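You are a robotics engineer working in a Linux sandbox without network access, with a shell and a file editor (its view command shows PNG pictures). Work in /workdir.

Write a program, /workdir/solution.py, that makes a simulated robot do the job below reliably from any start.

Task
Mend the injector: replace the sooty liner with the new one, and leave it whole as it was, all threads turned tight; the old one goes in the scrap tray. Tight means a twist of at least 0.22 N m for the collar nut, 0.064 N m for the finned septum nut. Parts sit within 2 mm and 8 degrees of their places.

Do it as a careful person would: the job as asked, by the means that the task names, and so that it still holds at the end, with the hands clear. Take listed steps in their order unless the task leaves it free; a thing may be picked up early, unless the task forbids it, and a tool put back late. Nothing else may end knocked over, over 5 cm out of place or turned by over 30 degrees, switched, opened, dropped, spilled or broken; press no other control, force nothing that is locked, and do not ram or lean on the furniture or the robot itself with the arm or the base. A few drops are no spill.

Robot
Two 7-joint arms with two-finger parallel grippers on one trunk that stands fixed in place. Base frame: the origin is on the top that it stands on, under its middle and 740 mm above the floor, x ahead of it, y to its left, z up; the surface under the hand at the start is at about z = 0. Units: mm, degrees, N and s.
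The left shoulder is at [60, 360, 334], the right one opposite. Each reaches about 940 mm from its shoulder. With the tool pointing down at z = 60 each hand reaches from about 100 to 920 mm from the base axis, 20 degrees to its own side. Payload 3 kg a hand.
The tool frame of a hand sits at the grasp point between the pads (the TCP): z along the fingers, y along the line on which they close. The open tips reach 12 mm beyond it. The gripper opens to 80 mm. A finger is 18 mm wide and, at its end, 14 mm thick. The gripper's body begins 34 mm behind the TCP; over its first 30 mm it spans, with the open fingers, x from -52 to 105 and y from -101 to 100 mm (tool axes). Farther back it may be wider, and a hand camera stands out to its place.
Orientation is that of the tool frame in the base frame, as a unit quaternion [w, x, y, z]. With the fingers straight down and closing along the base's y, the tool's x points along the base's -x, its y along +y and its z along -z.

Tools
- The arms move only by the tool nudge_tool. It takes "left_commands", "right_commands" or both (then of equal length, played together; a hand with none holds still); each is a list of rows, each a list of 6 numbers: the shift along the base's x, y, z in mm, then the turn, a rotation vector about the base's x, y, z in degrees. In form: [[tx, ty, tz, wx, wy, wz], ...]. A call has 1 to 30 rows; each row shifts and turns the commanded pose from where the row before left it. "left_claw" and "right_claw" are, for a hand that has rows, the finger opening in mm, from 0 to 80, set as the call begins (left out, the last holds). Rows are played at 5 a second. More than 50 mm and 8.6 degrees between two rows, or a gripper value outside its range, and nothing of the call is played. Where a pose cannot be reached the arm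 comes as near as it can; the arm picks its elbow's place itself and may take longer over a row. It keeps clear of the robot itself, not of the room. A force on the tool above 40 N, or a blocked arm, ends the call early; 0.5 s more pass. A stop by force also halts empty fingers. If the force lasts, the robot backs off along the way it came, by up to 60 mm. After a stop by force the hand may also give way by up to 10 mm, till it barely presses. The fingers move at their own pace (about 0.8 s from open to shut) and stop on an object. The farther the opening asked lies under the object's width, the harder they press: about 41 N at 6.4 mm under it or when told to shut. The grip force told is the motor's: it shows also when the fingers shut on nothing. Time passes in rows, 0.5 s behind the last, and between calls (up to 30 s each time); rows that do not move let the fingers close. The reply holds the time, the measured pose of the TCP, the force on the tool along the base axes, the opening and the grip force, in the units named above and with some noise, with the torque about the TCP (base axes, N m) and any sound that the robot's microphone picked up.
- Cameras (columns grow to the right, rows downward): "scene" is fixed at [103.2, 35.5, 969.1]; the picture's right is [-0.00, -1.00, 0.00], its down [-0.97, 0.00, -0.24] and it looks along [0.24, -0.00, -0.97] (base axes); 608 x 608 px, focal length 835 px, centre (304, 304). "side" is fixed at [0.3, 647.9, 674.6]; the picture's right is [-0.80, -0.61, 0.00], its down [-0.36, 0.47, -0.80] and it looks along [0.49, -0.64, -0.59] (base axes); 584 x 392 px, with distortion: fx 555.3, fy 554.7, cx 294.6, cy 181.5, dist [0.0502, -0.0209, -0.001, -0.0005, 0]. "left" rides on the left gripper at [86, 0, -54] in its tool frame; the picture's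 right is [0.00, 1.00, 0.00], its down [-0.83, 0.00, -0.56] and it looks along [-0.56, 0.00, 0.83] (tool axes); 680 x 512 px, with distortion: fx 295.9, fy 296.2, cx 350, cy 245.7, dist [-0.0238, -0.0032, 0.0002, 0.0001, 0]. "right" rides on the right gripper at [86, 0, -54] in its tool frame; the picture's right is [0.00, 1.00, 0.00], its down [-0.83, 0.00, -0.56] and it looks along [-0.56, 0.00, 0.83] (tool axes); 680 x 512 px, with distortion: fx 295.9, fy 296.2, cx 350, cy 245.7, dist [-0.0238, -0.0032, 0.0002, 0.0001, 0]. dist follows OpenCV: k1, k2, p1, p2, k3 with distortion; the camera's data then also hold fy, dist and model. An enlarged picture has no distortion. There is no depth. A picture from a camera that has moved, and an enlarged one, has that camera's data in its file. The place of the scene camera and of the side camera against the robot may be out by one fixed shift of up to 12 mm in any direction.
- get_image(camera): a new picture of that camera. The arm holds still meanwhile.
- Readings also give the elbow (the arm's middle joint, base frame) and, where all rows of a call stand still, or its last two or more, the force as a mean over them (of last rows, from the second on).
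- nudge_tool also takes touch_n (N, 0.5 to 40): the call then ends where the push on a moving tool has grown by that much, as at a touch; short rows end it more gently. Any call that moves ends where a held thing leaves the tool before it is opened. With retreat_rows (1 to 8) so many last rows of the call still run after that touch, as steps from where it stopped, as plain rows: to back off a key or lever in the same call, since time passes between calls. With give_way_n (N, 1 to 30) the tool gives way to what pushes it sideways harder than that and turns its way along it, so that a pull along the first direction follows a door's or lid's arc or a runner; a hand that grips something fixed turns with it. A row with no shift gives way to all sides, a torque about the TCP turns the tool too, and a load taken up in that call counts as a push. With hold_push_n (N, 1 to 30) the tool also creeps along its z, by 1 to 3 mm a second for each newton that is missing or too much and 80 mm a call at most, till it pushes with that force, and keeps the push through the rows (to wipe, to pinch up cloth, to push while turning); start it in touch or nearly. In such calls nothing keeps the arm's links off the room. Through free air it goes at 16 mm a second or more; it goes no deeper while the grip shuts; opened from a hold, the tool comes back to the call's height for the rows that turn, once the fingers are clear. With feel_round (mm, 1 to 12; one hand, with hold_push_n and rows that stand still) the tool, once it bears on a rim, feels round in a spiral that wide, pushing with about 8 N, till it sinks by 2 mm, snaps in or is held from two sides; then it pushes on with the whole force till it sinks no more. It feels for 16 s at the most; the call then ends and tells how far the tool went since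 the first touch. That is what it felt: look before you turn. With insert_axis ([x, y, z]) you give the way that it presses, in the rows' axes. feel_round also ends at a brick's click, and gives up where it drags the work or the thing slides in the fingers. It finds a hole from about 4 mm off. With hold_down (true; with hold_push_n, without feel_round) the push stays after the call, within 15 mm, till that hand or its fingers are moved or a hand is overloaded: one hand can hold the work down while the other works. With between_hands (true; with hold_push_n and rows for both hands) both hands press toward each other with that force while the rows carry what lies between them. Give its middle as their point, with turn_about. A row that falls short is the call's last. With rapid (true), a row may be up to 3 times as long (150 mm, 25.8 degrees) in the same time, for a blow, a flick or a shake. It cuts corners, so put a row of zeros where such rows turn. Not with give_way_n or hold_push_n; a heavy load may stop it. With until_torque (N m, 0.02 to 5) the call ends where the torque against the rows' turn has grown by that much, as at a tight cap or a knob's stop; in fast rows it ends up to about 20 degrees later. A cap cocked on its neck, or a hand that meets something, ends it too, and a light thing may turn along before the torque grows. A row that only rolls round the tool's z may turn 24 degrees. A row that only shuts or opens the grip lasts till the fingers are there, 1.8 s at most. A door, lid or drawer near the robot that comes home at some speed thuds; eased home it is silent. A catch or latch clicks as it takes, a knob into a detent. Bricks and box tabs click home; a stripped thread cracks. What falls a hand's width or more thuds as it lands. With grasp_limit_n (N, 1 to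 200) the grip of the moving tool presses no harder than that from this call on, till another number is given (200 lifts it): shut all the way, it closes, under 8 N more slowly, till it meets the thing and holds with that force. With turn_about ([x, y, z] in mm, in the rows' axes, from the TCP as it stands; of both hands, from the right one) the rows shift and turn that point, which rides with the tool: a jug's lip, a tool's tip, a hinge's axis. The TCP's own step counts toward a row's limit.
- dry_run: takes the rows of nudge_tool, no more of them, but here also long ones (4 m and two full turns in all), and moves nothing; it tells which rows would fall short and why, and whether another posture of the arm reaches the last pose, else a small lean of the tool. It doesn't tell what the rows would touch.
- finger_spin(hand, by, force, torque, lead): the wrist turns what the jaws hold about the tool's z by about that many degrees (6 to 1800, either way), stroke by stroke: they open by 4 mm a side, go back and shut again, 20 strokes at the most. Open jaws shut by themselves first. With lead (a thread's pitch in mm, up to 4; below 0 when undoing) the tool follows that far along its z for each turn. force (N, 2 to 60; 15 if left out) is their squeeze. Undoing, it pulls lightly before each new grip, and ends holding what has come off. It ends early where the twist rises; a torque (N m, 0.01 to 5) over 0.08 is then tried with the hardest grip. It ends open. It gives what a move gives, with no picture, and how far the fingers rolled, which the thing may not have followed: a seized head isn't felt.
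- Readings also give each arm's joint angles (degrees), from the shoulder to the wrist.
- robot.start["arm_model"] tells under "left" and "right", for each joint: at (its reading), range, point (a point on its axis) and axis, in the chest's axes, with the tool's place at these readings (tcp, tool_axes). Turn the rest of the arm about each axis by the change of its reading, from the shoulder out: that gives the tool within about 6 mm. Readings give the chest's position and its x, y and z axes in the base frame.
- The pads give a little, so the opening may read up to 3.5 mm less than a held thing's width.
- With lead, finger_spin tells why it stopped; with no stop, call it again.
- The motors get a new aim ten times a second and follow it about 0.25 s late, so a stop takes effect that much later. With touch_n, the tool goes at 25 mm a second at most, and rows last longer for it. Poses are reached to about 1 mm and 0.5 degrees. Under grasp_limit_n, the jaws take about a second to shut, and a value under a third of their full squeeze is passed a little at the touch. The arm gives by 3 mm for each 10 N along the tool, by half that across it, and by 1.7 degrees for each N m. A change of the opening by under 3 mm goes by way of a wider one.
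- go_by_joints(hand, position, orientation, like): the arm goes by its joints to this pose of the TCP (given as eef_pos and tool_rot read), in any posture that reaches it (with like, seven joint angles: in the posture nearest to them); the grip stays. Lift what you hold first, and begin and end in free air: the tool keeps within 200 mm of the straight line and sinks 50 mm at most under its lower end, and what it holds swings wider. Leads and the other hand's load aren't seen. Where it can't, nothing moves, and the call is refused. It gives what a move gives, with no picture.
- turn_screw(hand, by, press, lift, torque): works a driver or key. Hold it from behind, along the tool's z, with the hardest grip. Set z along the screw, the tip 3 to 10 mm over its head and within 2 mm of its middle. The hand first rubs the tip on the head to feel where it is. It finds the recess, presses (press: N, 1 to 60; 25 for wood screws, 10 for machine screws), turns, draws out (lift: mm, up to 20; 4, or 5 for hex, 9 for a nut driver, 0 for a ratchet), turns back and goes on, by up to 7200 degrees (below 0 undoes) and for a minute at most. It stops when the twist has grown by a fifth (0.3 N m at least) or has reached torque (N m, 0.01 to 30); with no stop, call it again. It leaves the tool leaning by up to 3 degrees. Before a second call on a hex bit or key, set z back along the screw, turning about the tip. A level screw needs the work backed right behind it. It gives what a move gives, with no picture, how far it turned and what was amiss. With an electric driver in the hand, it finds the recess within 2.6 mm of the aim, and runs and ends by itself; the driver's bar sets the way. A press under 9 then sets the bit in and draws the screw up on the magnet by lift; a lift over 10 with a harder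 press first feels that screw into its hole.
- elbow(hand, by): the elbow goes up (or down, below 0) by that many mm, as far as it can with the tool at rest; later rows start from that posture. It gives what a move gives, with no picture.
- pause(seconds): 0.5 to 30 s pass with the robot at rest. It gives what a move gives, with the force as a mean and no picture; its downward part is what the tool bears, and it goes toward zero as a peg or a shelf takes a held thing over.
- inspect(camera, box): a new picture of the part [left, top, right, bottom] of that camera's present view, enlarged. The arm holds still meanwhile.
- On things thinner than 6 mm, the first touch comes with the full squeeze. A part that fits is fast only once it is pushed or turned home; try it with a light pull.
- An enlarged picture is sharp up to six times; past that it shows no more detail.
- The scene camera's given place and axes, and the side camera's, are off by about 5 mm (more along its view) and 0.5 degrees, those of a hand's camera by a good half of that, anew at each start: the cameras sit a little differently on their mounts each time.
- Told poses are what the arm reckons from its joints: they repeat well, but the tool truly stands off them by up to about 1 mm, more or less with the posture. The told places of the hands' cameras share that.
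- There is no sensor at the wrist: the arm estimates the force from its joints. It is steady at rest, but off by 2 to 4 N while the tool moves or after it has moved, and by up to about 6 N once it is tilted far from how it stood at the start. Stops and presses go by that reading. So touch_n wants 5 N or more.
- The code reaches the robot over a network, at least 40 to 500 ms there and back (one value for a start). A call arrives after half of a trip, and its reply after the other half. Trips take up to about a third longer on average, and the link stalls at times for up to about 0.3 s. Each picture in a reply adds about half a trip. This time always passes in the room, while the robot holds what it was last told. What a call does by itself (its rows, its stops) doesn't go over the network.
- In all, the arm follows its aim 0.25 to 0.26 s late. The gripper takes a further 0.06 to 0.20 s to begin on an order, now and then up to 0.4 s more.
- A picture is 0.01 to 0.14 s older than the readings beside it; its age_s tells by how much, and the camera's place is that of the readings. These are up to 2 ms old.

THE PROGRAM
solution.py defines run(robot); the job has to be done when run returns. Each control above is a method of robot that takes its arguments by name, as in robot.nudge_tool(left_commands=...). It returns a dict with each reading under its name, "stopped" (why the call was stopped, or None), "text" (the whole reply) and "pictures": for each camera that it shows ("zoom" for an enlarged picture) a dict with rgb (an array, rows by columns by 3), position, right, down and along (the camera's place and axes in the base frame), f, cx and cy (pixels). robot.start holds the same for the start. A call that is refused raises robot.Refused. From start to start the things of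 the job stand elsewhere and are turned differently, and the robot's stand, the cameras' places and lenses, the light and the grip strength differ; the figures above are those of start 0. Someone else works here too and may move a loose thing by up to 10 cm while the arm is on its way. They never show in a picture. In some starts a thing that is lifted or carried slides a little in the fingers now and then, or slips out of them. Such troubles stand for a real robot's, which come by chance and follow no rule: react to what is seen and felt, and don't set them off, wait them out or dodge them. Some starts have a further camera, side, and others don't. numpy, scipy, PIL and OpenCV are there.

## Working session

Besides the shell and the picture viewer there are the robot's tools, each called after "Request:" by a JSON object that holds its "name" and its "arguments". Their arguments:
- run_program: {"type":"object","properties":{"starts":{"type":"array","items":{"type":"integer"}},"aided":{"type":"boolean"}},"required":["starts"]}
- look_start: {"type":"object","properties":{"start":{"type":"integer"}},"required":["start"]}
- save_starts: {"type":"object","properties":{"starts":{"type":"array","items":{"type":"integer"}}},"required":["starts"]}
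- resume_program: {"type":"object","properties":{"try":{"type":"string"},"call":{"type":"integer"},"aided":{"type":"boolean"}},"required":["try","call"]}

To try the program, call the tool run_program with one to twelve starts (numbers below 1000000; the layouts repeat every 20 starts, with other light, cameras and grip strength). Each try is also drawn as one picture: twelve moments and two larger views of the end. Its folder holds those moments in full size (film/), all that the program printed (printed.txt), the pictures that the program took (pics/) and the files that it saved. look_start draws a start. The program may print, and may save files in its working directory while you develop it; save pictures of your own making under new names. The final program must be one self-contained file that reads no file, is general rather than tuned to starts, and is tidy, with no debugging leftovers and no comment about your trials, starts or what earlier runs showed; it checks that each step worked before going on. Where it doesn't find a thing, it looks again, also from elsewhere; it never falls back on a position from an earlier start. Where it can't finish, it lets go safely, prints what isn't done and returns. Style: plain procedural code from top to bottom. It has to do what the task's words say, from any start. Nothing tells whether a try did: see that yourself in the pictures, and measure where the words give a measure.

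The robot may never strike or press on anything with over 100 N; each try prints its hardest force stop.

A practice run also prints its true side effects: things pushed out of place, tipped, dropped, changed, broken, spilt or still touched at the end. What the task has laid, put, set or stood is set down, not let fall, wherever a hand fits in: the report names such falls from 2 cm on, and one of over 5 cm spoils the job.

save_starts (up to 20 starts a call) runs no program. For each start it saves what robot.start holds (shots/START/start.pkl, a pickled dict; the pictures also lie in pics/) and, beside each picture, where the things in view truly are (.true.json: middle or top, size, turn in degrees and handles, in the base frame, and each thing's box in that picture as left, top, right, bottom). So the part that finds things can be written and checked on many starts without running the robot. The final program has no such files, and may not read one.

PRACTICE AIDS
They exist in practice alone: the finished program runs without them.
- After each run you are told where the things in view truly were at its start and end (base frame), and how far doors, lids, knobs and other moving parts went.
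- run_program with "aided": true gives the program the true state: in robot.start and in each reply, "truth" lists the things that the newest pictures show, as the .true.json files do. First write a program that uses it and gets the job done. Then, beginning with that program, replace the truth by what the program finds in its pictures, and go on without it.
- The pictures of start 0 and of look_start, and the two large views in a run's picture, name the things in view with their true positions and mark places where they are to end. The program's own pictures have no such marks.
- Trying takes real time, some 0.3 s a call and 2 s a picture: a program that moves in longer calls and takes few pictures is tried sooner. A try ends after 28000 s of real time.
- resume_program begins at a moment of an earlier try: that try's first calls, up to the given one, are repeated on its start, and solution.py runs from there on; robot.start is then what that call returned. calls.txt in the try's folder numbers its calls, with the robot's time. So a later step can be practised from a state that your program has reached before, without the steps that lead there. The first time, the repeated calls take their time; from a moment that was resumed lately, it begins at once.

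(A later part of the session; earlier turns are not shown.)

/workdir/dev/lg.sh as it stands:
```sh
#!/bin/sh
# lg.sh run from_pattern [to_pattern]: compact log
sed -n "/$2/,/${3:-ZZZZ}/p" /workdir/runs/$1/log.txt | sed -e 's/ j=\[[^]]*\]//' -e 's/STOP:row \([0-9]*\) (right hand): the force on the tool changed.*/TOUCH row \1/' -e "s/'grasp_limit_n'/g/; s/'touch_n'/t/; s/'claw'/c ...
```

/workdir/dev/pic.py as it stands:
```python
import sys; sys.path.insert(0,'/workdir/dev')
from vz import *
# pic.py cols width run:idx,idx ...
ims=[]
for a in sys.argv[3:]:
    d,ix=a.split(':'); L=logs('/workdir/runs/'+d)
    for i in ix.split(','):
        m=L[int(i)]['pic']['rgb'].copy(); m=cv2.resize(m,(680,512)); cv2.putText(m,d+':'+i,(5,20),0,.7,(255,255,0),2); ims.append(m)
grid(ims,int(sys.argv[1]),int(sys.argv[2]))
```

Request:
{"name": "run_program", "arguments": {"starts": [400,401,402,403,405,407,408,409,411,413,416,419], "aided": false}}

```text
start 400: the program ran to its end; ended at 392 s after 219 calls; force stops 0; side effects: none; picture: runs/022_start400/film.png
truly, at the start (base frame, mm): injector base middle [385.0, 111.0, 42.0], turned -110.0 degrees; liner middle [348.0, 290.0, 47.0], turned -90.0 degrees; injector head middle [385.0, 111.0, 102.0], turned -110.0 degrees; collar nut middle [385.0, 111.0, 83.0], turned -110.0 degrees; finned septum nut middle [385.0, 111.0, 123.0], turned -110.0 degrees; heat guard middle [385.0, 111.0, 77.0], turned -110.0 degrees; scrap tray top [327.0, -129.0, 4.0], turned -74.0 degrees; injector leaflet middle [601.0, 98.0, 133.0], turned -83.0 degrees; purple glove carton middle [630.0, -285.0, 35.0], turned -96.0 degrees; new liner stand middle [340.0, 290.0, 21.0], turned -90.0 degrees; scrap tray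 middle [327.0, -129.0, 11.0], turned -74.0 degrees; green wipes box middle [630.0, 485.0, 40.0], turned -82.0 degrees
truly, at the end (base frame, mm): injector base middle [385.0, 111.0, 42.0], turned -111.0 degrees; liner middle [385.0, 111.0, 61.0], turned -103.0 degrees; injector head middle [385.0, 111.0, 102.0], turned -112.0 degrees; collar nut middle [385.0, 111.0, 83.0], turned -117.0 degrees; finned septum nut middle [385.0, 111.0, 123.0], turned -112.0 degrees; heat guard middle [479.0, 338.0, 25.0], turned 166.0 degrees; sooty liner middle [323.0, -127.0, 8.0], turned -159.0 degrees; scrap tray top [328.0, -131.0, 4.0], turned -74.0 degrees; new liner stand middle [342.0, 289.0, 21.0], turned -90.0 degrees; scrap tray middle [328.0, -131.0, 11.0], turned -74.0 degrees; injector leaflet middle [601.0, 98.0, 133.0], turned -83.0 degrees; green wipes box middle [630.0, 485.0, 40.0], turned -82.0 degrees
truly, parts that move: white mailer right inner wall turns from 90 (shut) to 0 (open) degrees: 0 at the start, 0 to 0 on the way, 0 at the end
Stopped: can't find the guard standing on the bench. Not done: fit the guard.

start 401: the program ran to its end; ended at 403 s after 239 calls; force stops 0; side effects: none; picture: runs/022_start401/film.png
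truly, at the start (base frame, mm): injector base middle [240.0, 44.0, 42.0], turned -70.0 degrees; liner middle [332.0, 220.0, 47.0], turned -88.0 degrees; collar nut middle [240.0, 44.0, 83.0], turned -70.0 degrees; finned septum nut middle [240.0, 44.0, 123.0], turned -70.0 degrees; heat guard middle [240.0, 44.0, 77.0], turned -70.0 degrees; scrap tray top [322.0, -175.0, 4.0], turned -122.0 degrees; green wipes box middle [630.0, 435.0, 40.0], turned -82.0 degrees; injector leaflet middle [593.0, 50.0, 133.0], turned -101.0 degrees; purple glove carton middle [630.0, -335.0, 35.0], turned -96.0 degrees; scrap tray middle [322.0, -175.0, 11.0], turned -122.0 degrees; new liner stand middle [324.0, 220.0, 21.0], turned -88.0 degrees
truly, at the end (base frame, mm): injector base middle [240.0, 43.0, 42.0], turned -71.0 degrees; collar nut middle [240.0, 43.0, 83.0], turned -64.0 degrees; finned septum nut middle [240.0, 42.0, 123.0], turned -72.0 degrees; heat guard middle [240.0, 43.0, 77.0], turned -71.0 degrees; sooty liner middle [322.0, -171.0, 8.0], turned 176.0 degrees; scrap tray top [320.0, -178.0, 4.0], turned -122.0 degrees; new liner stand middle [324.0, 220.0, 21.0], turned -88.0 degrees; scrap tray middle [320.0, -178.0, 11.0], turned -122.0 degrees; injector leaflet middle [593.0, 50.0, 133.0], turned -101.0 degrees; green wipes box middle [630.0, 435.0, 40.0], turned -82.0 degrees
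truly, parts that move: white mailer right inner wall turns from 90 (shut) to 0 (open) degrees: 0 at the start, 0 to 0 on the way, 0 at the end
The injector is mended.

start 402: the program ran to its end; ended at 354 s after 237 calls; force stops 0; side effects: none; picture: runs/022_start402/film.png
truly, at the start (base frame, mm): injector base middle [276.0, 74.0, 42.0], turned -116.0 degrees; liner middle [294.0, 261.0, 47.0], turned -77.0 degrees; collar nut middle [276.0, 74.0, 83.0], turned -116.0 degrees; finned septum nut middle [276.0, 74.0, 123.0], turned -116.0 degrees; heat guard middle [276.0, 74.0, 77.0], turned -116.0 degrees; scrap tray top [266.0, -115.0, 4.0], turned -101.0 degrees; green wipes box middle [580.0, 485.0, 40.0], turned -82.0 degrees; injector leaflet middle [571.0, 119.0, 133.0], turned -88.0 degrees; purple glove carton middle [580.0, -285.0, 35.0], turned -96.0 degrees; new liner stand middle [286.0, 259.0, 21.0], turned -77.0 degrees
truly, at the end (base frame, mm): injector base middle [275.0, 74.0, 42.0], turned -116.0 degrees; liner middle [275.0, 74.0, 61.0], turned -83.0 degrees; collar nut middle [275.0, 74.0, 83.0], turned -107.0 degrees; finned septum nut middle [275.0, 75.0, 123.0], turned -117.0 degrees; heat guard middle [275.0, 74.0, 77.0], turned -116.0 degrees; sooty liner middle [267.0, -111.0, 8.0], turned 172.0 degrees; scrap tray top [265.0, -115.0, 4.0], turned -101.0 degrees; new liner stand middle [285.0, 259.0, 21.0], turned -76.0 degrees; scrap tray middle [265.0, -115.0, 11.0], turned -101.0 degrees; injector leaflet middle [571.0, 119.0, 133.0], turned -88.0 degrees; green wipes box middle [580.0, 485.0, 40.0], turned -82.0 degrees
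The injector is mended.

start 403: the program ran to its end; ended at 423 s after 233 calls; force stops 0; side effects: none; picture: runs/022_start403/film.png
truly, at the start (base frame, mm): injector base middle [334.0, 61.0, 42.0], turned -94.0 degrees; liner middle [229.0, 225.0, 47.0], turned -90.0 degrees; collar nut middle [334.0, 61.0, 83.0], turned -94.0 degrees; finned septum nut middle [334.0, 61.0, 123.0], turned -94.0 degrees; heat guard middle [334.0, 61.0, 77.0], turned -94.0 degrees; scrap tray top [239.0, -138.0, 4.0], turned -121.0 degrees; injector leaflet middle [520.0, 3.0, 133.0], turned -86.0 degrees; purple glove carton middle [530.0, -335.0, 35.0], turned -96.0 degrees; green wipes box middle [530.0, 435.0, 40.0], turned -82.0 degrees; scrap tray middle [239.0, -138.0, 11.0], turned -121.0 degrees
truly, at the end (base frame, mm): injector base middle [333.0, 60.0, 42.0], turned -94.0 degrees; liner middle [333.0, 60.0, 61.0], turned -108.0 degrees; injector head middle [333.0, 59.0, 102.0], turned -95.0 degrees; collar nut middle [333.0, 60.0, 83.0], turned -88.0 degrees; finned septum nut middle [333.0, 59.0, 123.0], turned -95.0 degrees; heat guard middle [213.0, 11.0, 26.0], turned 169.0 degrees; sooty liner middle [242.0, -136.0, 8.0], turned -34.0 degrees; scrap tray top [237.0, -141.0, 4.0], turned -121.0 degrees; new liner stand middle [221.0, 224.0, 21.0], turned -90.0 degrees; injector leaflet middle [520.0, 3.0, 133.0], turned -86.0 degrees; scrap tray middle [237.0, -141.0, 11.0], turned -121.0 degrees; green wipes box middle [530.0, 435.0, 40.0], turned -82.0 degrees
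Stopped: can't find the guard standing on the bench. Not done: fit the guard.

start 405: the program ran to its end; ended at 407 s after 237 calls; force stops 0; side effects: none; picture: runs/022_start405/film.png
truly, at the start (base frame, mm): injector base middle [332.0, -74.0, 42.0], turned -49.0 degrees; liner middle [339.0, 118.0, 47.0], turned -74.0 degrees; collar nut middle [332.0, -74.0, 83.0], turned -49.0 degrees; finned septum nut middle [332.0, -74.0, 123.0], turned -49.0 degrees; heat guard middle [332.0, -74.0, 77.0], turned -49.0 degrees; scrap tray top [348.0, -262.0, 4.0], turned -103.0 degrees; injector leaflet middle [604.0, -18.0, 133.0], turned -86.0 degrees; purple glove carton middle [630.0, -435.0, 35.0], turned -96.0 degrees; green wipes box middle [630.0, 335.0, 40.0], turned -82.0 degrees; scrap tray middle [348.0, -262.0, 11.0], turned -103.0 degrees; new liner stand middle [331.0, 116.0, 21.0], turned -74.0 degrees
truly, at the end (base frame, mm): injector base middle [332.0, -74.0, 42.0], turned -50.0 degrees; liner middle [332.0, -74.0, 61.0], turned -85.0 degrees; collar nut middle [332.0, -74.0, 83.0], turned -35.0 degrees; finned septum nut middle [332.0, -75.0, 123.0], turned -51.0 degrees; heat guard middle [332.0, -74.0, 77.0], turned -49.0 degrees; sooty liner middle [348.0, -261.0, 8.0], turned -12.0 degrees; scrap tray top [347.0, -264.0, 4.0], turned -103.0 degrees; scrap tray middle [347.0, -264.0, 11.0], turned -103.0 degrees; new liner stand middle [331.0, 116.0, 21.0], turned -74.0 degrees; injector leaflet middle [604.0, -18.0, 133.0], turned -86.0 degrees; centrifuge lid middle [648.0, 850.0, 328.0], turned to -0.0 degrees (shut 0.0, open 98.0)
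truly, parts that move: centrifuge lid turns from 0 (shut) to 98 (open) degrees: -0 at the start, -0 to -0 on the way, -0 at the end
The injector is mended.

start 407: the program ran to its end; ended at 347 s after 234 calls; force stops 0; side effects: none; picture: runs/022_start407/film.png
truly, at the start (base frame, mm): injector base middle [327.0, 115.0, 42.0], turned -118.0 degrees; liner middle [304.0, 278.0, 47.0], turned -88.0 degrees; collar nut middle [327.0, 115.0, 83.0], turned -118.0 degrees; finned septum nut middle [327.0, 115.0, 123.0], turned -118.0 degrees; heat guard middle [327.0, 115.0, 77.0], turned -118.0 degrees; scrap tray top [287.0, -90.0, 4.0], turned -80.0 degrees; green wipes box middle [580.0, 485.0, 40.0], turned -82.0 degrees; injector leaflet middle [555.0, 99.0, 133.0], turned -95.0 degrees; purple glove carton middle [580.0, -285.0, 35.0], turned -96.0 degrees; new liner stand middle [296.0, 278.0, 21.0], turned -88.0 degrees; scrap tray middle [287.0, -90.0, 11.0], turned -80.0 degrees
truly, at the end (base frame, mm): injector base middle [327.0, 115.0, 42.0], turned -118.0 degrees; liner middle [327.0, 116.0, 61.0], turned -97.0 degrees; injector head middle [327.0, 116.0, 102.0], turned -119.0 degrees; collar nut middle [327.0, 115.0, 83.0], turned -108.0 degrees; finned septum nut middle [327.0, 116.0, 123.0], turned -119.0 degrees; heat guard middle [214.0, 60.0, 26.0], turned -155.0 degrees; sooty liner middle [286.0, -88.0, 8.0], turned -1.0 degrees; scrap tray top [287.0, -93.0, 4.0], turned -80.0 degrees; new liner stand middle [296.0, 278.0, 21.0], turned -88.0 degrees; scrap tray middle [287.0, -93.0, 11.0], turned -80.0 degrees; injector leaflet middle [555.0, 99.0, 133.0], turned -95.0 degrees; green wipes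 box middle [580.0, 485.0, 40.0], turned -82.0 degrees
Stopped: can't find the guard standing on the bench. Not done: fit the guard.

start 408: the program ran to its end; ended at 329 s after 217 calls; force stops 0; side effects: none; picture: runs/022_start408/film.png
truly, at the start (base frame, mm): injector base middle [284.0, 65.0, 42.0], turned -150.0 degrees; liner middle [353.0, 262.0, 47.0], turned -63.0 degrees; collar nut middle [284.0, 65.0, 83.0], turned -150.0 degrees; finned septum nut middle [284.0, 65.0, 123.0], turned -150.0 degrees; heat guard middle [284.0, 65.0, 77.0], turned -150.0 degrees; scrap tray top [345.0, -124.0, 4.0], turned -109.0 degrees; green wipes box middle [630.0, 485.0, 40.0], turned -82.0 degrees; injector leaflet middle [621.0, 173.0, 133.0], turned -90.0 degrees; purple glove carton middle [630.0, -285.0, 35.0], turned -96.0 degrees; new liner stand middle [346.0, 259.0, 21.0], turned -63.0 degrees; scrap tray middle [345.0, -124.0, 11.0], turned -109.0 degrees
truly, at the end (base frame, mm): injector base middle [284.0, 65.0, 42.0], turned -150.0 degrees; liner middle [284.0, 64.0, 61.0], turned -67.0 degrees; collar nut middle [284.0, 65.0, 83.0], turned -143.0 degrees; finned septum nut middle [284.0, 64.0, 123.0], turned -151.0 degrees; heat guard middle [452.0, 208.0, 26.0], turned 115.0 degrees; sooty liner middle [347.0, -121.0, 8.0], turned 164.0 degrees; scrap tray top [344.0, -127.0, 4.0], turned -109.0 degrees; injector leaflet middle [621.0, 173.0, 133.0], turned -90.0 degrees; new liner stand middle [347.0, 259.0, 21.0], turned -63.0 degrees; scrap tray middle [344.0, -127.0, 11.0], turned -109.0 degrees; green wipes box middle [630.0, 485.0, 40.0], turned -82.0 degrees
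Stopped: can't find the guard standing on the bench. Not done: fit the guard.

start 409: the program ran to its end; ended at 427 s after 237 calls; force stops 0; side effects: none; picture: runs/022_start409/film.png
truly, at the start (base frame, mm): injector base middle [320.0, 96.0, 42.0], turned -111.0 degrees; liner middle [335.0, 274.0, 47.0], turned -93.0 degrees; collar nut middle [320.0, 96.0, 83.0], turned -111.0 degrees; finned septum nut middle [320.0, 96.0, 123.0], turned -111.0 degrees; heat guard middle [320.0, 96.0, 77.0], turned -111.0 degrees; scrap tray top [342.0, -89.0, 4.0], turned -88.0 degrees; green wipes box middle [630.0, 485.0, 40.0], turned -82.0 degrees; injector leaflet middle [591.0, 158.0, 133.0], turned -93.0 degrees; new liner stand middle [327.0, 275.0, 21.0], turned -93.0 degrees; purple glove carton middle [630.0, -285.0, 35.0], turned -96.0 degrees; scrap tray middle [342.0, -89.0, 11.0], turned -88.0 degrees
truly, at the end (base frame, mm): injector base middle [320.0, 95.0, 42.0], turned -113.0 degrees; liner middle [320.0, 95.0, 61.0], turned -101.0 degrees; collar nut middle [320.0, 95.0, 83.0], turned -115.0 degrees; finned septum nut middle [321.0, 96.0, 123.0], turned -113.0 degrees; heat guard middle [320.0, 95.0, 77.0], turned -113.0 degrees; sooty liner middle [341.0, -84.0, 8.0], turned -7.0 degrees; scrap tray top [343.0, -90.0, 4.0], turned -88.0 degrees; new liner stand middle [327.0, 274.0, 21.0], turned -93.0 degrees; scrap tray middle [343.0, -90.0, 11.0], turned -88.0 degrees; injector leaflet middle [591.0, 158.0, 133.0], turned -93.0 degrees; green wipes box middle [630.0, 485.0, 40.0], turned -82.0 degrees
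The injector is mended.

start 411: the program ran to its end; ended at 365 s after 237 calls; force stops 0; side effects: none; picture: runs/022_start411/film.png
truly, at the start (base frame, mm): injector base middle [198.0, -42.0, 42.0], turned -123.0 degrees; liner middle [234.0, 130.0, 47.0], turned -91.0 degrees; collar nut middle [198.0, -42.0, 83.0], turned -123.0 degrees; finned septum nut middle [198.0, -42.0, 123.0], turned -123.0 degrees; heat guard middle [198.0, -42.0, 77.0], turned -123.0 degrees; scrap tray top [234.0, -248.0, 4.0], turned -79.0 degrees; injector leaflet middle [502.0, -107.0, 133.0], turned -84.0 degrees; purple glove carton middle [530.0, -435.0, 35.0], turned -96.0 degrees; green wipes box middle [530.0, 335.0, 40.0], turned -82.0 degrees
truly, at the end (base frame, mm): injector base middle [198.0, -43.0, 42.0], turned -124.0 degrees; liner middle [198.0, -43.0, 61.0], turned -97.0 degrees; collar nut middle [198.0, -43.0, 83.0], turned -104.0 degrees; finned septum nut middle [198.0, -43.0, 123.0], turned -125.0 degrees; heat guard middle [198.0, -43.0, 77.0], turned -125.0 degrees; sooty liner middle [234.0, -250.0, 8.0], turned 161.0 degrees; scrap tray top [234.0, -249.0, 4.0], turned -79.0 degrees; new liner stand middle [226.0, 130.0, 21.0], turned -91.0 degrees; scrap tray middle [234.0, -249.0, 11.0], turned -79.0 degrees; injector leaflet middle [502.0, -107.0, 133.0], turned -84.0 degrees; green wipes box middle [530.0, 335.0, 40.0], turned -82.0 degrees
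The injector is mended.

start 413: the program ran to its end; ended at 364 s after 239 calls; force stops 0; side effects: none; picture: runs/022_start413/film.png
truly, at the start (base frame, mm): injector base middle [206.0, -20.0, 42.0], turned -105.0 degrees; liner middle [248.0, 140.0, 47.0], turned -90.0 degrees; collar nut middle [206.0, -20.0, 83.0], turned -105.0 degrees; finned septum nut middle [206.0, -20.0, 123.0], turned -105.0 degrees; heat guard middle [206.0, -20.0, 77.0], turned -105.0 degrees; scrap tray top [249.0, -274.0, 4.0], turned -104.0 degrees; injector leaflet middle [493.0, -63.0, 133.0], turned -88.0 degrees; purple glove carton middle [530.0, -435.0, 35.0], turned -96.0 degrees; scrap tray middle [249.0, -274.0, 11.0], turned -104.0 degrees; green wipes box middle [530.0, 335.0, 40.0], turned -82.0 degrees
truly, at the end (base frame, mm): injector base middle [206.0, -20.0, 42.0], turned -105.0 degrees; collar nut middle [206.0, -20.0, 83.0], turned -104.0 degrees; finned septum nut middle [207.0, -20.0, 123.0], turned -107.0 degrees; heat guard middle [206.0, -20.0, 77.0], turned -105.0 degrees; sooty liner middle [249.0, -274.0, 8.0], turned -23.0 degrees; scrap tray top [249.0, -275.0, 4.0], turned -104.0 degrees; new liner stand middle [240.0, 140.0, 21.0], turned -90.0 degrees; injector leaflet middle [493.0, -63.0, 133.0], turned -88.0 degrees; scrap tray middle [249.0, -275.0, 11.0], turned -104.0 degrees; centrifuge lid middle [548.0, 850.0, 328.0], turned to -0.0 degrees (shut 0.0, open 98.0); green wipes box middle [530.0, 335.0, 40.0], turned -82.0 degrees
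truly, parts that move: centrifuge lid turns from 0 (shut) to 98 (open) degrees: -0 at the start, -0 to -0 on the way, -0 at the end
The injector is mended.

start 416: the program ran to its end; ended at 70 s after 49 calls; force stops 0; side effects: none; picture: runs/022_start416/film.png
truly, at the start (base frame, mm): injector base middle [181.0, 70.0, 42.0], turned -95.0 degrees; liner middle [147.0, 222.0, 47.0], turned -103.0 degrees; finned septum nut middle [181.0, 70.0, 123.0], turned -95.0 degrees; heat guard middle [181.0, 70.0, 77.0], turned -95.0 degrees; scrap tray top [127.0, -110.0, 4.0], turned -88.0 degrees; green wipes box middle [430.0, 435.0, 40.0], turned -82.0 degrees
truly, at the end (base frame, mm): injector base middle [181.0, 70.0, 42.0], turned -95.0 degrees; liner middle [147.0, 222.0, 47.0], turned -103.0 degrees; injector head middle [181.0, 70.0, 102.0], turned -95.0 degrees; collar nut middle [181.0, 70.0, 83.0], turned -95.0 degrees; finned septum nut middle [181.0, 70.0, 123.0], turned -95.0 degrees; heat guard middle [272.0, 10.0, 26.0], turned -6.0 degrees; scrap tray top [127.0, -110.0, 4.0], turned -88.0 degrees; new liner stand middle [140.0, 224.0, 21.0], turned -103.0 degrees; injector leaflet middle [405.0, 26.0, 133.0], turned -94.0 degrees; scrap tray middle [127.0, -110.0, 11.0], turned -88.0 degrees; green wipes box middle [430.0, 435.0, 40.0], turned -82.0 degrees
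Stopped: can't find the guard standing on the bench. Not done: take the guard off, take the head off, scrap the sooty liner, fit the new liner, fit the head, tighten the collar nut, tighten the septum nut, fit the guard.

start 419: the program ran to its end; ended at 436 s after 249 calls; force stops 0; side effects: none; picture: runs/022_start419/film.png
truly, at the start (base frame, mm): injector base middle [380.0, 42.0, 42.0], turned -94.0 degrees; liner middle [331.0, 214.0, 47.0], turned -89.0 degrees; injector head middle [380.0, 42.0, 102.0], turned -94.0 degrees; collar nut middle [380.0, 42.0, 83.0], turned -94.0 degrees; finned septum nut middle [380.0, 42.0, 123.0], turned -94.0 degrees; heat guard middle [380.0, 42.0, 77.0], turned -94.0 degrees; scrap tray top [305.0, -124.0, 4.0], turned -109.0 degrees; purple glove carton middle [630.0, -335.0, 35.0], turned -96.0 degrees; injector leaflet middle [600.0, 63.0, 133.0], turned -84.0 degrees; new liner stand middle [323.0, 214.0, 21.0], turned -89.0 degrees; green wipes box middle [630.0, 435.0, 40.0], turned -82.0 degrees; scrap tray middle [305.0, -124.0, 11.0], turned -109.0 degrees
truly, at the end (base frame, mm): injector base middle [380.0, 42.0, 42.0], turned -94.0 degrees; liner middle [379.0, 43.0, 61.0], turned -104.0 degrees; injector head middle [380.0, 43.0, 102.0], turned -95.0 degrees; collar nut middle [380.0, 42.0, 83.0], turned -88.0 degrees; finned septum nut middle [380.0, 43.0, 123.0], turned -95.0 degrees; heat guard middle [380.0, 42.0, 77.0], turned -103.0 degrees; sooty liner middle [305.0, -122.0, 8.0], turned -22.0 degrees; scrap tray top [304.0, -126.0, 4.0], turned -109.0 degrees; injector leaflet middle [600.0, 63.0, 133.0], turned -84.0 degrees; new liner stand middle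 [322.0, 214.0, 21.0], turned -89.0 degrees; scrap tray middle [304.0, -126.0, 11.0], turned -109.0 degrees; green wipes box middle [630.0, 435.0, 40.0], turned -82.0 degrees
The injector is mended.
```

```bash
cd /workdir && for s in 400 403 407 408 416; do echo == $s; grep -n "left the tool\|heard\|slip" runs/022_start$s/log.txt | cut -c1-260 | sed -e 's/ j=\[[^]]*\]//' | head -12; done
```

```text
== 400
59: #35 t=45.3 r [0.0, 0.0, 102.8, 0.0] -> p=[385.2, 109.9, 206.9] y=55.2 F=[0.3, -0.6, -1.9] Tz=-0.07 o=50.6 g=23.3  ['heard: pop']
== 403
54:  #32 t=43.7 r [0.0, 0.0, 0.0, 0.0]{'grasp_limit_n': 25, 'claw': 0} -> p=[334.3, 60.8, 104.4] y=57.0 F=[-1.5, -2.0, 1.1] Tz=0.04 o=50.2 g=24.5  ['heard: pop']
332:  #219 t=404.6 r [0.0, 0.0, 152.5, 0.0] -> p=[221.0, 68.1, 185.9] y=19.6 F=[-1.1, -2.6, 0.0] Tz=-0.18 o=5.9 g=0.1 STOP:row 11 (right hand): the held thing left the tool; the commanded pose is now th 
== 407
56: #33 t=34.6 r [0.0, 0.0, 102.7, 0.0] -> p=[326.0, 114.3, 207.7] y=60.7 F=[-0.5, -0.3, 0.1] Tz=0.01 o=49.7 g=25.6  ['heard: pop']
332:  #219 t=333.0 r [0.0, 0.0, 151.4, 0.0] -> p=[189.9, 109.7, 162.1] y=24.7 F=[-1.7, -0.8, 0.0] Tz=0.06 o=9.6 g=0.1 STOP:row 9 (right hand): the held thing left the tool; the commanded pose is now the 
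== 408
56: #33 t=36.3 r [0.0, 0.0, 102.5, 0.0] -> p=[284.6, 63.7, 206.0] y=62.3 F=[0.3, 0.4, -3.0] Tz=-0.06 o=50.2 g=23.8  ['heard: pop']
== 416
54:  #32 t=44.6 r [0.0, 0.0, 0.0, 0.0]{'grasp_limit_n': 25, 'claw': 0} -> p=[181.8, 70.8, 103.9] y=74.2 F=[1.0, -1.2, -0.5] Tz=-0.08 o=50.7 g=21.5  ['heard: pop']
59:  #35 t=52.3 r [-1.2, 0.4, -107.6, 0.0] -> p=[239.5, -69.4, 99.1] y=8.3 F=[0.2, -1.6, 1.1] Tz=0.13 o=9.4 g=0.1 STOP:row 6 (right hand): the held thing left the tool; the commanded pose is now the 
```

```bash
cd /workdir && for s in 400 403 ; do echo == $s; W=220 dev/lg.sh 022_start$s "> fit_guard"; done
```

```text
== 400
> fit_guard
 > fetch guard 216
  #212 t=383.2 [-109.2,13.5,8.7,-13.3]{c: 80} -> p=[275.2,123.8,165.1] y=41.9 F=[1.1,0.1,-0.8] Tz=0.01 o=79.6 g=0.0  
  #213 pic34 right [0,0,680,512]
  < find_opening view guard [260.6,110.2] 74 130 = None
  #214 t=385.5 [0.0,0.0,0.0,110.0] -> p=[275.5,124.2,164.9] y=152.5 F=[1.0,0.5,-1.1] Tz=-0.07 o=79.6 g=0.1  
  #215 pic35 right [0,0,680,512]
  < find_opening view guard [260.6,110.2] 74 130 = None
  #216 t=388.5 [0.0,0.0,0.0,-180.5] -> p=[275.7,123.6,164.9] y=-29.0 F=[0.1,0.8,-0.8] Tz=0.05 o=79.6 g=0.1  
  #217 pic36 right [0,0,680,512]
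  < find_opening view guard [260.6,110.2] 74 130 = None
 ! fetch RuntimeError("can't find the guard standing on the bench")
! fit_guard RuntimeError("can't find the guard standing on the bench")
> let_go
 #218 t=390.1 [0.0,0.0,0.0,0.0]{c: 80} -> p=[275.6,123.7,164.9] y=-28.5 F=[0.0,0.5,-0.2] Tz=0.02 o=79.6 g=0.2  
#219 t=391.7 [0.0,0.0,95.1,0.0] -> p=[274.7,123.1,260.0] y=-28.4 F=[0.9,0.6,-1.5] Tz=-0.15 o=79.6 g=0.0  
== 403
> fit_guard
 > fetch guard 216
  #210 t=389.9 [-93.6,15.5,9.1,-37.3]{c: 80} -> p=[240.0,76.1,165.5] y=19.5 F=[1.8,-2.3,0.1] Tz=0.04 o=79.5 g=0.0  
  #211 pic33 right [0,0,680,512]
  < find_opening view guard [220.9,70.0] 74 130 = [221.3,69.42]
  #212 t=391.6 [0.1,0.0,-26.5,0.1] -> p=[240.2,76.8,139.1] y=19.7 F=[1.1,-2.0,0.9] Tz=0.1 o=79.5 g=0.1  
  #213 pic34 right [206,109,496,327]
  < find_opening view guard [221.3,69.42] 74 15 = [221.2,69.61]
  > take [221.2,69.61] 64 19.59 50 25
   #214 t=393.9 [-19.0,-7.2,0.0,-0.1]{c: 70} -> p=[220.8,68.9,138.8] y=19.6 F=[-0.4,-3.2,-0.1] Tz=0.06 o=74.6 g=0.0  
   #215 t=397.6 [0.4,0.7,-68.8,0.0]{t: 6} -> p=[221.3,70.8,70.2] y=19.6 F=[1.1,-0.6,-1.1] Tz=-0.05 o=70.6 g=0.0  
   #216 t=398.7 [-0.1,-1.2,-4.2,0.0]{t: 6} -> p=[220.9,69.5,66.5] y=19.6 F=[-0.6,-1.3,-0.9] Tz=-0.13 o=70.6 g=0.0  
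   #217 t=399.8 [0.3,0.1,-2.5,0.0]{t: 6} -> p=[221.1,69.4,63.6] y=19.6 F=[-0.3,-1.7,-0.4] Tz=-0.09 o=70.6 g=0.1  
   #218 t=401.7 [0.0,0.0,0.0,0.0]{g: 25,c: 0} -> p=[221.2,69.3,63.5] y=19.6 F=[-0.2,-1.9,-0.6] Tz=-0.08 o=50.2 g=25.3  
  < take = True
  #219 t=404.6 [0.0,0.0,152.5,0.0] -> p=[221.0,68.1,185.9] y=19.6 F=[-1.1,-2.6,0.0] Tz=-0.18 o=5.9 g=0.1 STOP:row 11 (right hand): the held thing left the tool; the commanded pose is now th 
 < fetch = False
 #220 t=406.4 [0.0,0.0,0.0,0.0]{c: 80} -> p=[221.1,68.5,185.6] y=19.6 F=[-1.5,-2.2,0.0] Tz=-0.17 o=79.9 g=0.2  
 #221 t=408.3 [129.3,17.6,5.4,37.4] -> p=[350.8,85.6,191.3] y=57.2 F=[0.1,-1.8,0.0] Tz=-0.02 o=79.9 g=0.0  
 #222 pic35 right [0,0,680,512]
 < find_plate view injector [334.0,61.0] 150 = ([334.0,61.0],86.00)
 #223 pic36 right [260,132,447,273]
 < find_opening view nut [334.0,61.0] 131 15 = [333.53,59.23]
 #224 pic37 right [0,0,680,512]
 < guard_shows view [333.53,59.23] = False
 > fetch guard 216
  #225 t=412.3 [-110.8,-9.3,0.0,-37.6]{c: 80} -> p=[239.0,76.5,191.1] y=19.1 F=[0.7,-0.2,1.5] Tz=-0.09 o=79.9 g=0.0  
  #226 t=413.4 [1.0,-0.2,-26.1,0.5]{c: 80} -> p=[240.4,76.8,164.9] y=19.7 F=[0.4,-1.8,0.7] Tz=-0.02 o=79.9 g=0.0  
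  #227 pic38 right [0,0,680,512]
  < find_opening view guard [221.2,69.61] 74 130 = None
  #228 t=416.0 [0.0,0.0,0.0,109.9] -> p=[240.8,76.9,164.8] y=129.8 F=[0.6,-0.7,-1.4] Tz=0.08 o=79.9 g=0.1  
  #229 pic39 right [0,0,680,512]
  < find_opening view guard [221.2,69.61] 74 130 = None
  #230 t=419.8 [0.0,0.0,0.0,-180.3] -> p=[240.9,76.5,164.7] y=-50.4 F=[0.6,-3.2,-0.2] Tz=0.16 o=79.9 g=0.0  
  #231 pic40 right [0,0,680,512]
  < find_opening view guard [221.2,69.61] 74 130 = None
 ! fetch RuntimeError("can't find the guard standing on the bench")
! fit_guard RuntimeError("can't find the guard standing on the bench")
> let_go
 #232 t=421.5 [0.0,0.0,0.0,0.0]{c: 80} -> p=[241.1,76.4,164.7] y=-50.2 F=[1.0,-3.2,-0.9] Tz=0.15 o=79.9 g=0.1  
#233 t=423.2 [0.0,0.0,95.3,0.0] -> p=[240.9,76.3,260.5] y=-50.7 F=[-0.8,-2.2,0.2] Tz=-0.03 o=79.9 g=0.2  
```

```bash
cd /workdir && for s in 400 408 416; do echo == $s; W=220 dev/lg.sh 022_start$s "> take_guard_off" "> take_head_off"; done; python3 dev/pic.py 3 520 022_start400:34,35,36 022_start403:38,39,40
```

```text
== 400
> take_guard_off
 #24 t=30.0 [0.0,0.0,31.4,0.0] -> p=[385.6,112.6,189.8] y=55.3 F=[-0.4,0.2,-1.4] Tz=-0.03 o=80.1 g=0.0  
 #25 t=31.1 [17.4,27.1,1.2,0.3] -> p=[403.4,139.7,191.9] y=55.3 F=[0.8,-0.7,-1.3] Tz=-0.1 o=80.1 g=0.2  
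 #26 pic10 right [0,0,680,512]
 < find_plate view injector [386.0,115.0] 150 = ([385.0,110.0],69.00)
 #27 pic11 right [252,119,442,262]
 < find_opening view nut [385.0,110.0] 131 15 = [385.0,110.37]
 #28 pic12 right [0,0,680,512]
 < guard_shows view [385.0,110.37] = True
 > choose_spot guard
  #29 dry every row is in reach
 < choose_spot = ([260.0,110.0],41.95)
 > take [385.0,110.37] 104 55.36 50 25
  #30 t=34.8 [-18.4,-29.3,0.0,0.1]{c: 70} -> p=[384.2,110.2,191.7] y=55.3 F=[0.0,0.4,-0.3] Tz=0.14 o=70.0 g=0.0  
  #31 t=39.1 [0.8,0.2,-81.7,0.1]{t: 6} -> p=[385.0,110.7,109.6] y=55.3 F=[1.0,-0.1,0.5] Tz=0.01 o=70.0 g=0.0  
  #32 t=40.2 [0.0,-0.3,-3.6,0.1]{t: 6} -> p=[384.5,110.4,106.4] y=55.7 F=[1.6,0.0,-1.4] Tz=0.05 o=70.0 g=0.0  
  #33 t=41.2 [0.5,-0.0,-2.4,-0.3]{t: 6} -> p=[385.4,110.7,104.1] y=55.1 F=[-0.3,-0.9,-1.0] Tz=0.12 o=70.0 g=0.0  
  #34 t=43.1 [0.0,0.0,0.0,0.0]{g: 25,c: 0} -> p=[384.6,111.5,104.2] y=55.2 F=[-1.7,2.7,-0.4] Tz=-0.03 o=50.6 g=23.0  
 < take = True
 #35 t=45.3 [0.0,0.0,102.8,0.0] -> p=[385.2,109.9,206.9] y=55.2 F=[0.3,-0.6,-1.9] Tz=-0.07 o=50.6 g=23.3  ['heard: pop']
 > park guard [260.0,110.0] 41.95
  #36 t=46.9 [-125.2,0.1,0.0,-13.2] -> p=[259.5,109.9,206.6] y=41.9 F=[1.5,-0.7,-1.5] Tz=0.0 o=50.6 g=22.8  
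  #37 t=49.0 [0.5,0.1,-107.6,0.0] -> p=[260.3,109.9,99.3] y=42.1 F=[-0.7,0.4,0.2] Tz=0.1 o=50.6 g=22.6  
  #38 t=51.8 [-0.3,0.1,-41.3,-0.1]{t: 6} -> p=[261.4,111.6,64.5] y=41.5 F=[1.0,-0.3,-0.4] Tz=-0.01 o=50.6 g=23.4 TOUCH row 9
  #39 t=53.0 [0.0,0.0,0.0,0.0]{c: 75} -> p=[260.6,110.2,64.4] y=41.6 F=[-0.5,-0.6,-0.7] Tz=-0.04 o=75.5 g=0.0  
  #40 t=54.6 [0.0,0.0,69.6,0.0] -> p=[260.7,110.4,134.0] y=41.9 F=[0.2,0.1,-2.2] Tz=0.0 o=75.5 g=0.2  
 < park = True
> take_head_off
== 408
> take_guard_off
 #22 t=23.5 [0.0,0.0,31.6,0.0] -> p=[285.9,64.5,191.1] y=61.8 F=[-0.1,-0.3,-1.8] Tz=0.24 o=79.9 g=0.0  
 #23 t=24.3 [15.2,28.0,-0.1,0.2] -> p=[301.2,92.6,190.7] y=61.7 F=[-2.0,-1.8,-0.2] Tz=0.15 o=79.9 g=0.2  
 #24 pic9 right [0,0,680,512]
 < find_plate view injector [287.0,66.0] 150 = ([285.0,65.0],30.00)
 #25 pic10 right [258,127,448,270]
 < find_opening view nut [285.0,65.0] 131 15 = [284.59,64.35]
 #26 pic11 right [0,0,680,512]
 < guard_shows view [284.59,64.35] = True
 > choose_spot guard
  #27 dry every row is in reach
 < choose_spot = ([420.0,100.0],101.95)
 > take [284.59,64.35] 104 62.11 50 25
  #28 t=26.8 [-16.6,-28.3,0.0,0.4]{c: 70} -> p=[284.1,64.4,191.0] y=62.2 F=[-0.2,0.5,-1.2] Tz=-0.04 o=70.1 g=0.0  
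  #29 t=30.8 [0.5,-0.1,-81.0,-0.1]{t: 6} -> p=[284.2,63.9,108.8] y=62.2 F=[-0.1,-0.4,0.4] Tz=0.0 o=70.1 g=0.1  
  #30 t=31.6 [0.4,0.4,-2.8,-0.1]{t: 6} -> p=[284.0,64.8,106.3] y=62.2 F=[-0.8,-0.2,0.1] Tz=0.06 o=70.1 g=0.1  
  #31 t=32.5 [0.6,-0.5,-2.3,-0.1]{t: 6} -> p=[285.3,63.7,104.2] y=62.2 F=[-1.2,-0.2,0.7] Tz=0.09 o=70.1 g=0.0  
  #32 t=34.3 [0.0,0.0,0.0,0.0]{g: 25,c: 0} -> p=[283.7,65.1,104.5] y=62.2 F=[-2.6,0.2,4.7] Tz=0.1 o=50.2 g=23.9  
 < take = True
 #33 t=36.3 [0.0,0.0,102.5,0.0] -> p=[284.6,63.7,206.0] y=62.3 F=[0.3,0.4,-3.0] Tz=-0.06 o=50.2 g=23.8  ['heard: pop']
 > park guard [420.0,100.0] 101.95
  #34 t=38.0 [135.4,36.3,0.0,39.7] -> p=[420.8,100.0,206.1] y=101.9 F=[-1.2,0.1,-2.1] Tz=0.19 o=50.2 g=23.7  
  #35 t=39.9 [-0.8,0.0,-107.1,0.0] -> p=[420.1,100.7,100.0] y=101.8 F=[-0.3,-1.5,-0.3] Tz=0.14 o=50.2 g=23.9  
  #36 t=42.3 [-0.1,-0.7,-42.0,0.2]{t: 6} -> p=[420.0,99.9,64.5] y=101.9 F=[0.3,-0.8,0.4] Tz=-0.02 o=50.2 g=24.0 TOUCH row 9
  #37 t=43.3 [0.0,0.0,0.0,0.0]{c: 75} -> p=[420.0,99.9,64.4] y=101.9 F=[0.2,-0.8,0.2] Tz=0.0 o=75.1 g=0.0  
  #38 t=44.5 [0.0,0.0,69.6,0.0] -> p=[420.5,99.7,134.0] y=101.9 F=[-0.3,-1.0,-1.0] Tz=0.2 o=75.1 g=0.1  
 < park = True
> take_head_off
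== 416
> take_guard_off
 #22 t=30.4 [0.0,0.0,31.8,0.0] -> p=[180.0,68.2,190.8] y=73.6 F=[0.6,-2.4,0.2] Tz=0.02 o=80.1 g=0.0  
 #23 t=31.5 [11.2,31.6,0.2,0.5] -> p=[192.1,99.5,191.3] y=74.0 F=[0.2,-2.7,1.1] Tz=0.0 o=80.1 g=0.1  
 #24 pic9 right [0,0,680,512]
 < find_plate view injector [183.0,71.0] 150 = ([182.0,70.0],84.00)
 #25 pic10 right [258,129,446,270]
 < find_opening view nut [182.0,70.0] 131 15 = [181.9,69.98]
 #26 pic11 right [0,0,680,512]
 < guard_shows view [181.9,69.98] = True
 > choose_spot guard
  #27 dry every row is in reach
 < choose_spot = ([240.0,-70.0],8.17)
 > take [181.9,69.98] 104 74.17 50 25
  #28 t=35.6 [-10.2,-29.5,0.0,0.2]{c: 70} -> p=[181.3,70.0,190.7] y=74.5 F=[0.3,-3.2,0.1] Tz=-0.06 o=69.9 g=0.1  
  #29 t=39.9 [0.6,-0.0,-80.7,-0.3]{t: 6} -> p=[181.4,70.6,111.6] y=74.2 F=[1.8,-1.5,0.2] Tz=0.11 o=69.9 g=0.1  
  #30 t=41.1 [0.5,-0.6,-5.6,0.0]{t: 6} -> p=[181.7,69.2,105.9] y=74.1 F=[0.7,-3.4,-1.0] Tz=0.13 o=69.9 g=0.1  
  #31 t=42.2 [0.2,0.8,-1.9,0.1]{t: 6} -> p=[182.3,70.5,103.9] y=74.2 F=[1.9,-2.7,-0.1] Tz=0.2 o=69.9 g=0.1  
  #32 t=44.6 [0.0,0.0,0.0,0.0]{g: 25,c: 0} -> p=[181.8,70.8,103.9] y=74.2 F=[1.0,-1.2,-0.5] Tz=-0.08 o=50.7 g=21.5  ['heard: pop']
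 < take = True
 #33 t=46.8 [0.0,0.0,103.1,0.0] -> p=[181.6,70.4,207.0] y=74.3 F=[-0.7,-1.2,-0.9] Tz=-0.29 o=50.7 g=21.8  
 > park guard [240.0,-70.0] 8.17
  #34 t=49.5 [58.4,-140.4,0.0,-66.1] -> p=[241.2,-70.4,206.6] y=8.1 F=[1.3,-1.0,-1.5] Tz=0.01 o=50.7 g=21.8  
  #35 t=52.3 [-1.2,0.4,-107.6,0.0] -> p=[239.5,-69.4,99.1] y=8.3 F=[0.2,-1.6,1.1] Tz=0.13 o=9.4 g=0.1 STOP:row 6 (right hand): the held thing left the tool; the commanded pose is now the 
 < park = False
 #36 t=54.0 [0.0,0.0,0.0,0.0]{c: 80} -> p=[239.5,-69.3,99.0] y=8.3 F=[0.7,-1.6,0.8] Tz=0.14 o=80.1 g=0.1  
 #37 t=55.4 [0.0,0.0,92.0,0.0] -> p=[238.9,-69.7,191.5] y=8.1 F=[0.4,-3.0,0.6] Tz=-0.18 o=80.1 g=0.1  
 #38 t=58.1 [-48.7,168.6,-0.5,66.0] -> p=[191.4,98.7,190.3] y=74.2 F=[1.6,-2.5,0.2] Tz=0.01 o=80.1 g=0.0  
 #39 pic12 right [0,0,680,512]
 < find_plate view injector [182.0,70.0] 150 = ([182.0,70.0],84.00)
 #40 pic13 right [258,131,447,273]
 < find_opening view nut [182.0,70.0] 131 15 = [181.81,69.77]
 #41 pic14 right [0,0,680,512]
 < guard_shows view [181.81,69.77] = False
 #42 t=61.0 [5.5,19.2,-25.3,0.0]{c: 80} -> p=[196.0,117.8,164.4] y=74.3 F=[0.1,-1.9,0.5] Tz=0.18 o=80.1 g=0.0  
 #43 pic15 right [0,0,680,512]
 < find_opening view guard [191.4,98.7] 74 130 = None
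 #44 t=63.5 [0.0,0.0,0.0,109.9] -> p=[196.2,118.5,164.9] y=-175.5 F=[1.2,-3.2,0.4] Tz=0.17 o=80.1 g=0.0  
 #45 pic16 right [0,0,680,512]
 < find_opening view guard [191.4,98.7] 74 130 = None
 #46 t=66.7 [0.0,0.0,0.0,-180.3] -> p=[196.5,118.4,164.9] y=3.1 F=[1.0,-1.8,-1.5] Tz=0.13 o=80.1 g=0.0  
 #47 pic17 right [0,0,680,512]
 < find_opening view guard [191.4,98.7] 74 130 = None
! take_guard_off RuntimeError("can't find the guard standing on the bench")
> let_go
 #48 t=68.3 [0.0,0.0,0.0,0.0]{c: 80} -> p=[196.3,118.4,164.7] y=3.6 F=[0.8,-1.4,-0.7] Tz=-0.02 o=80.1 g=0.0  
#49 t=69.9 [0.0,0.0,95.3,0.0] -> p=[196.3,118.1,260.2] y=3.7 F=[0.7,-2.1,-1.1] Tz=-0.09 o=80.1 g=0.2  
```

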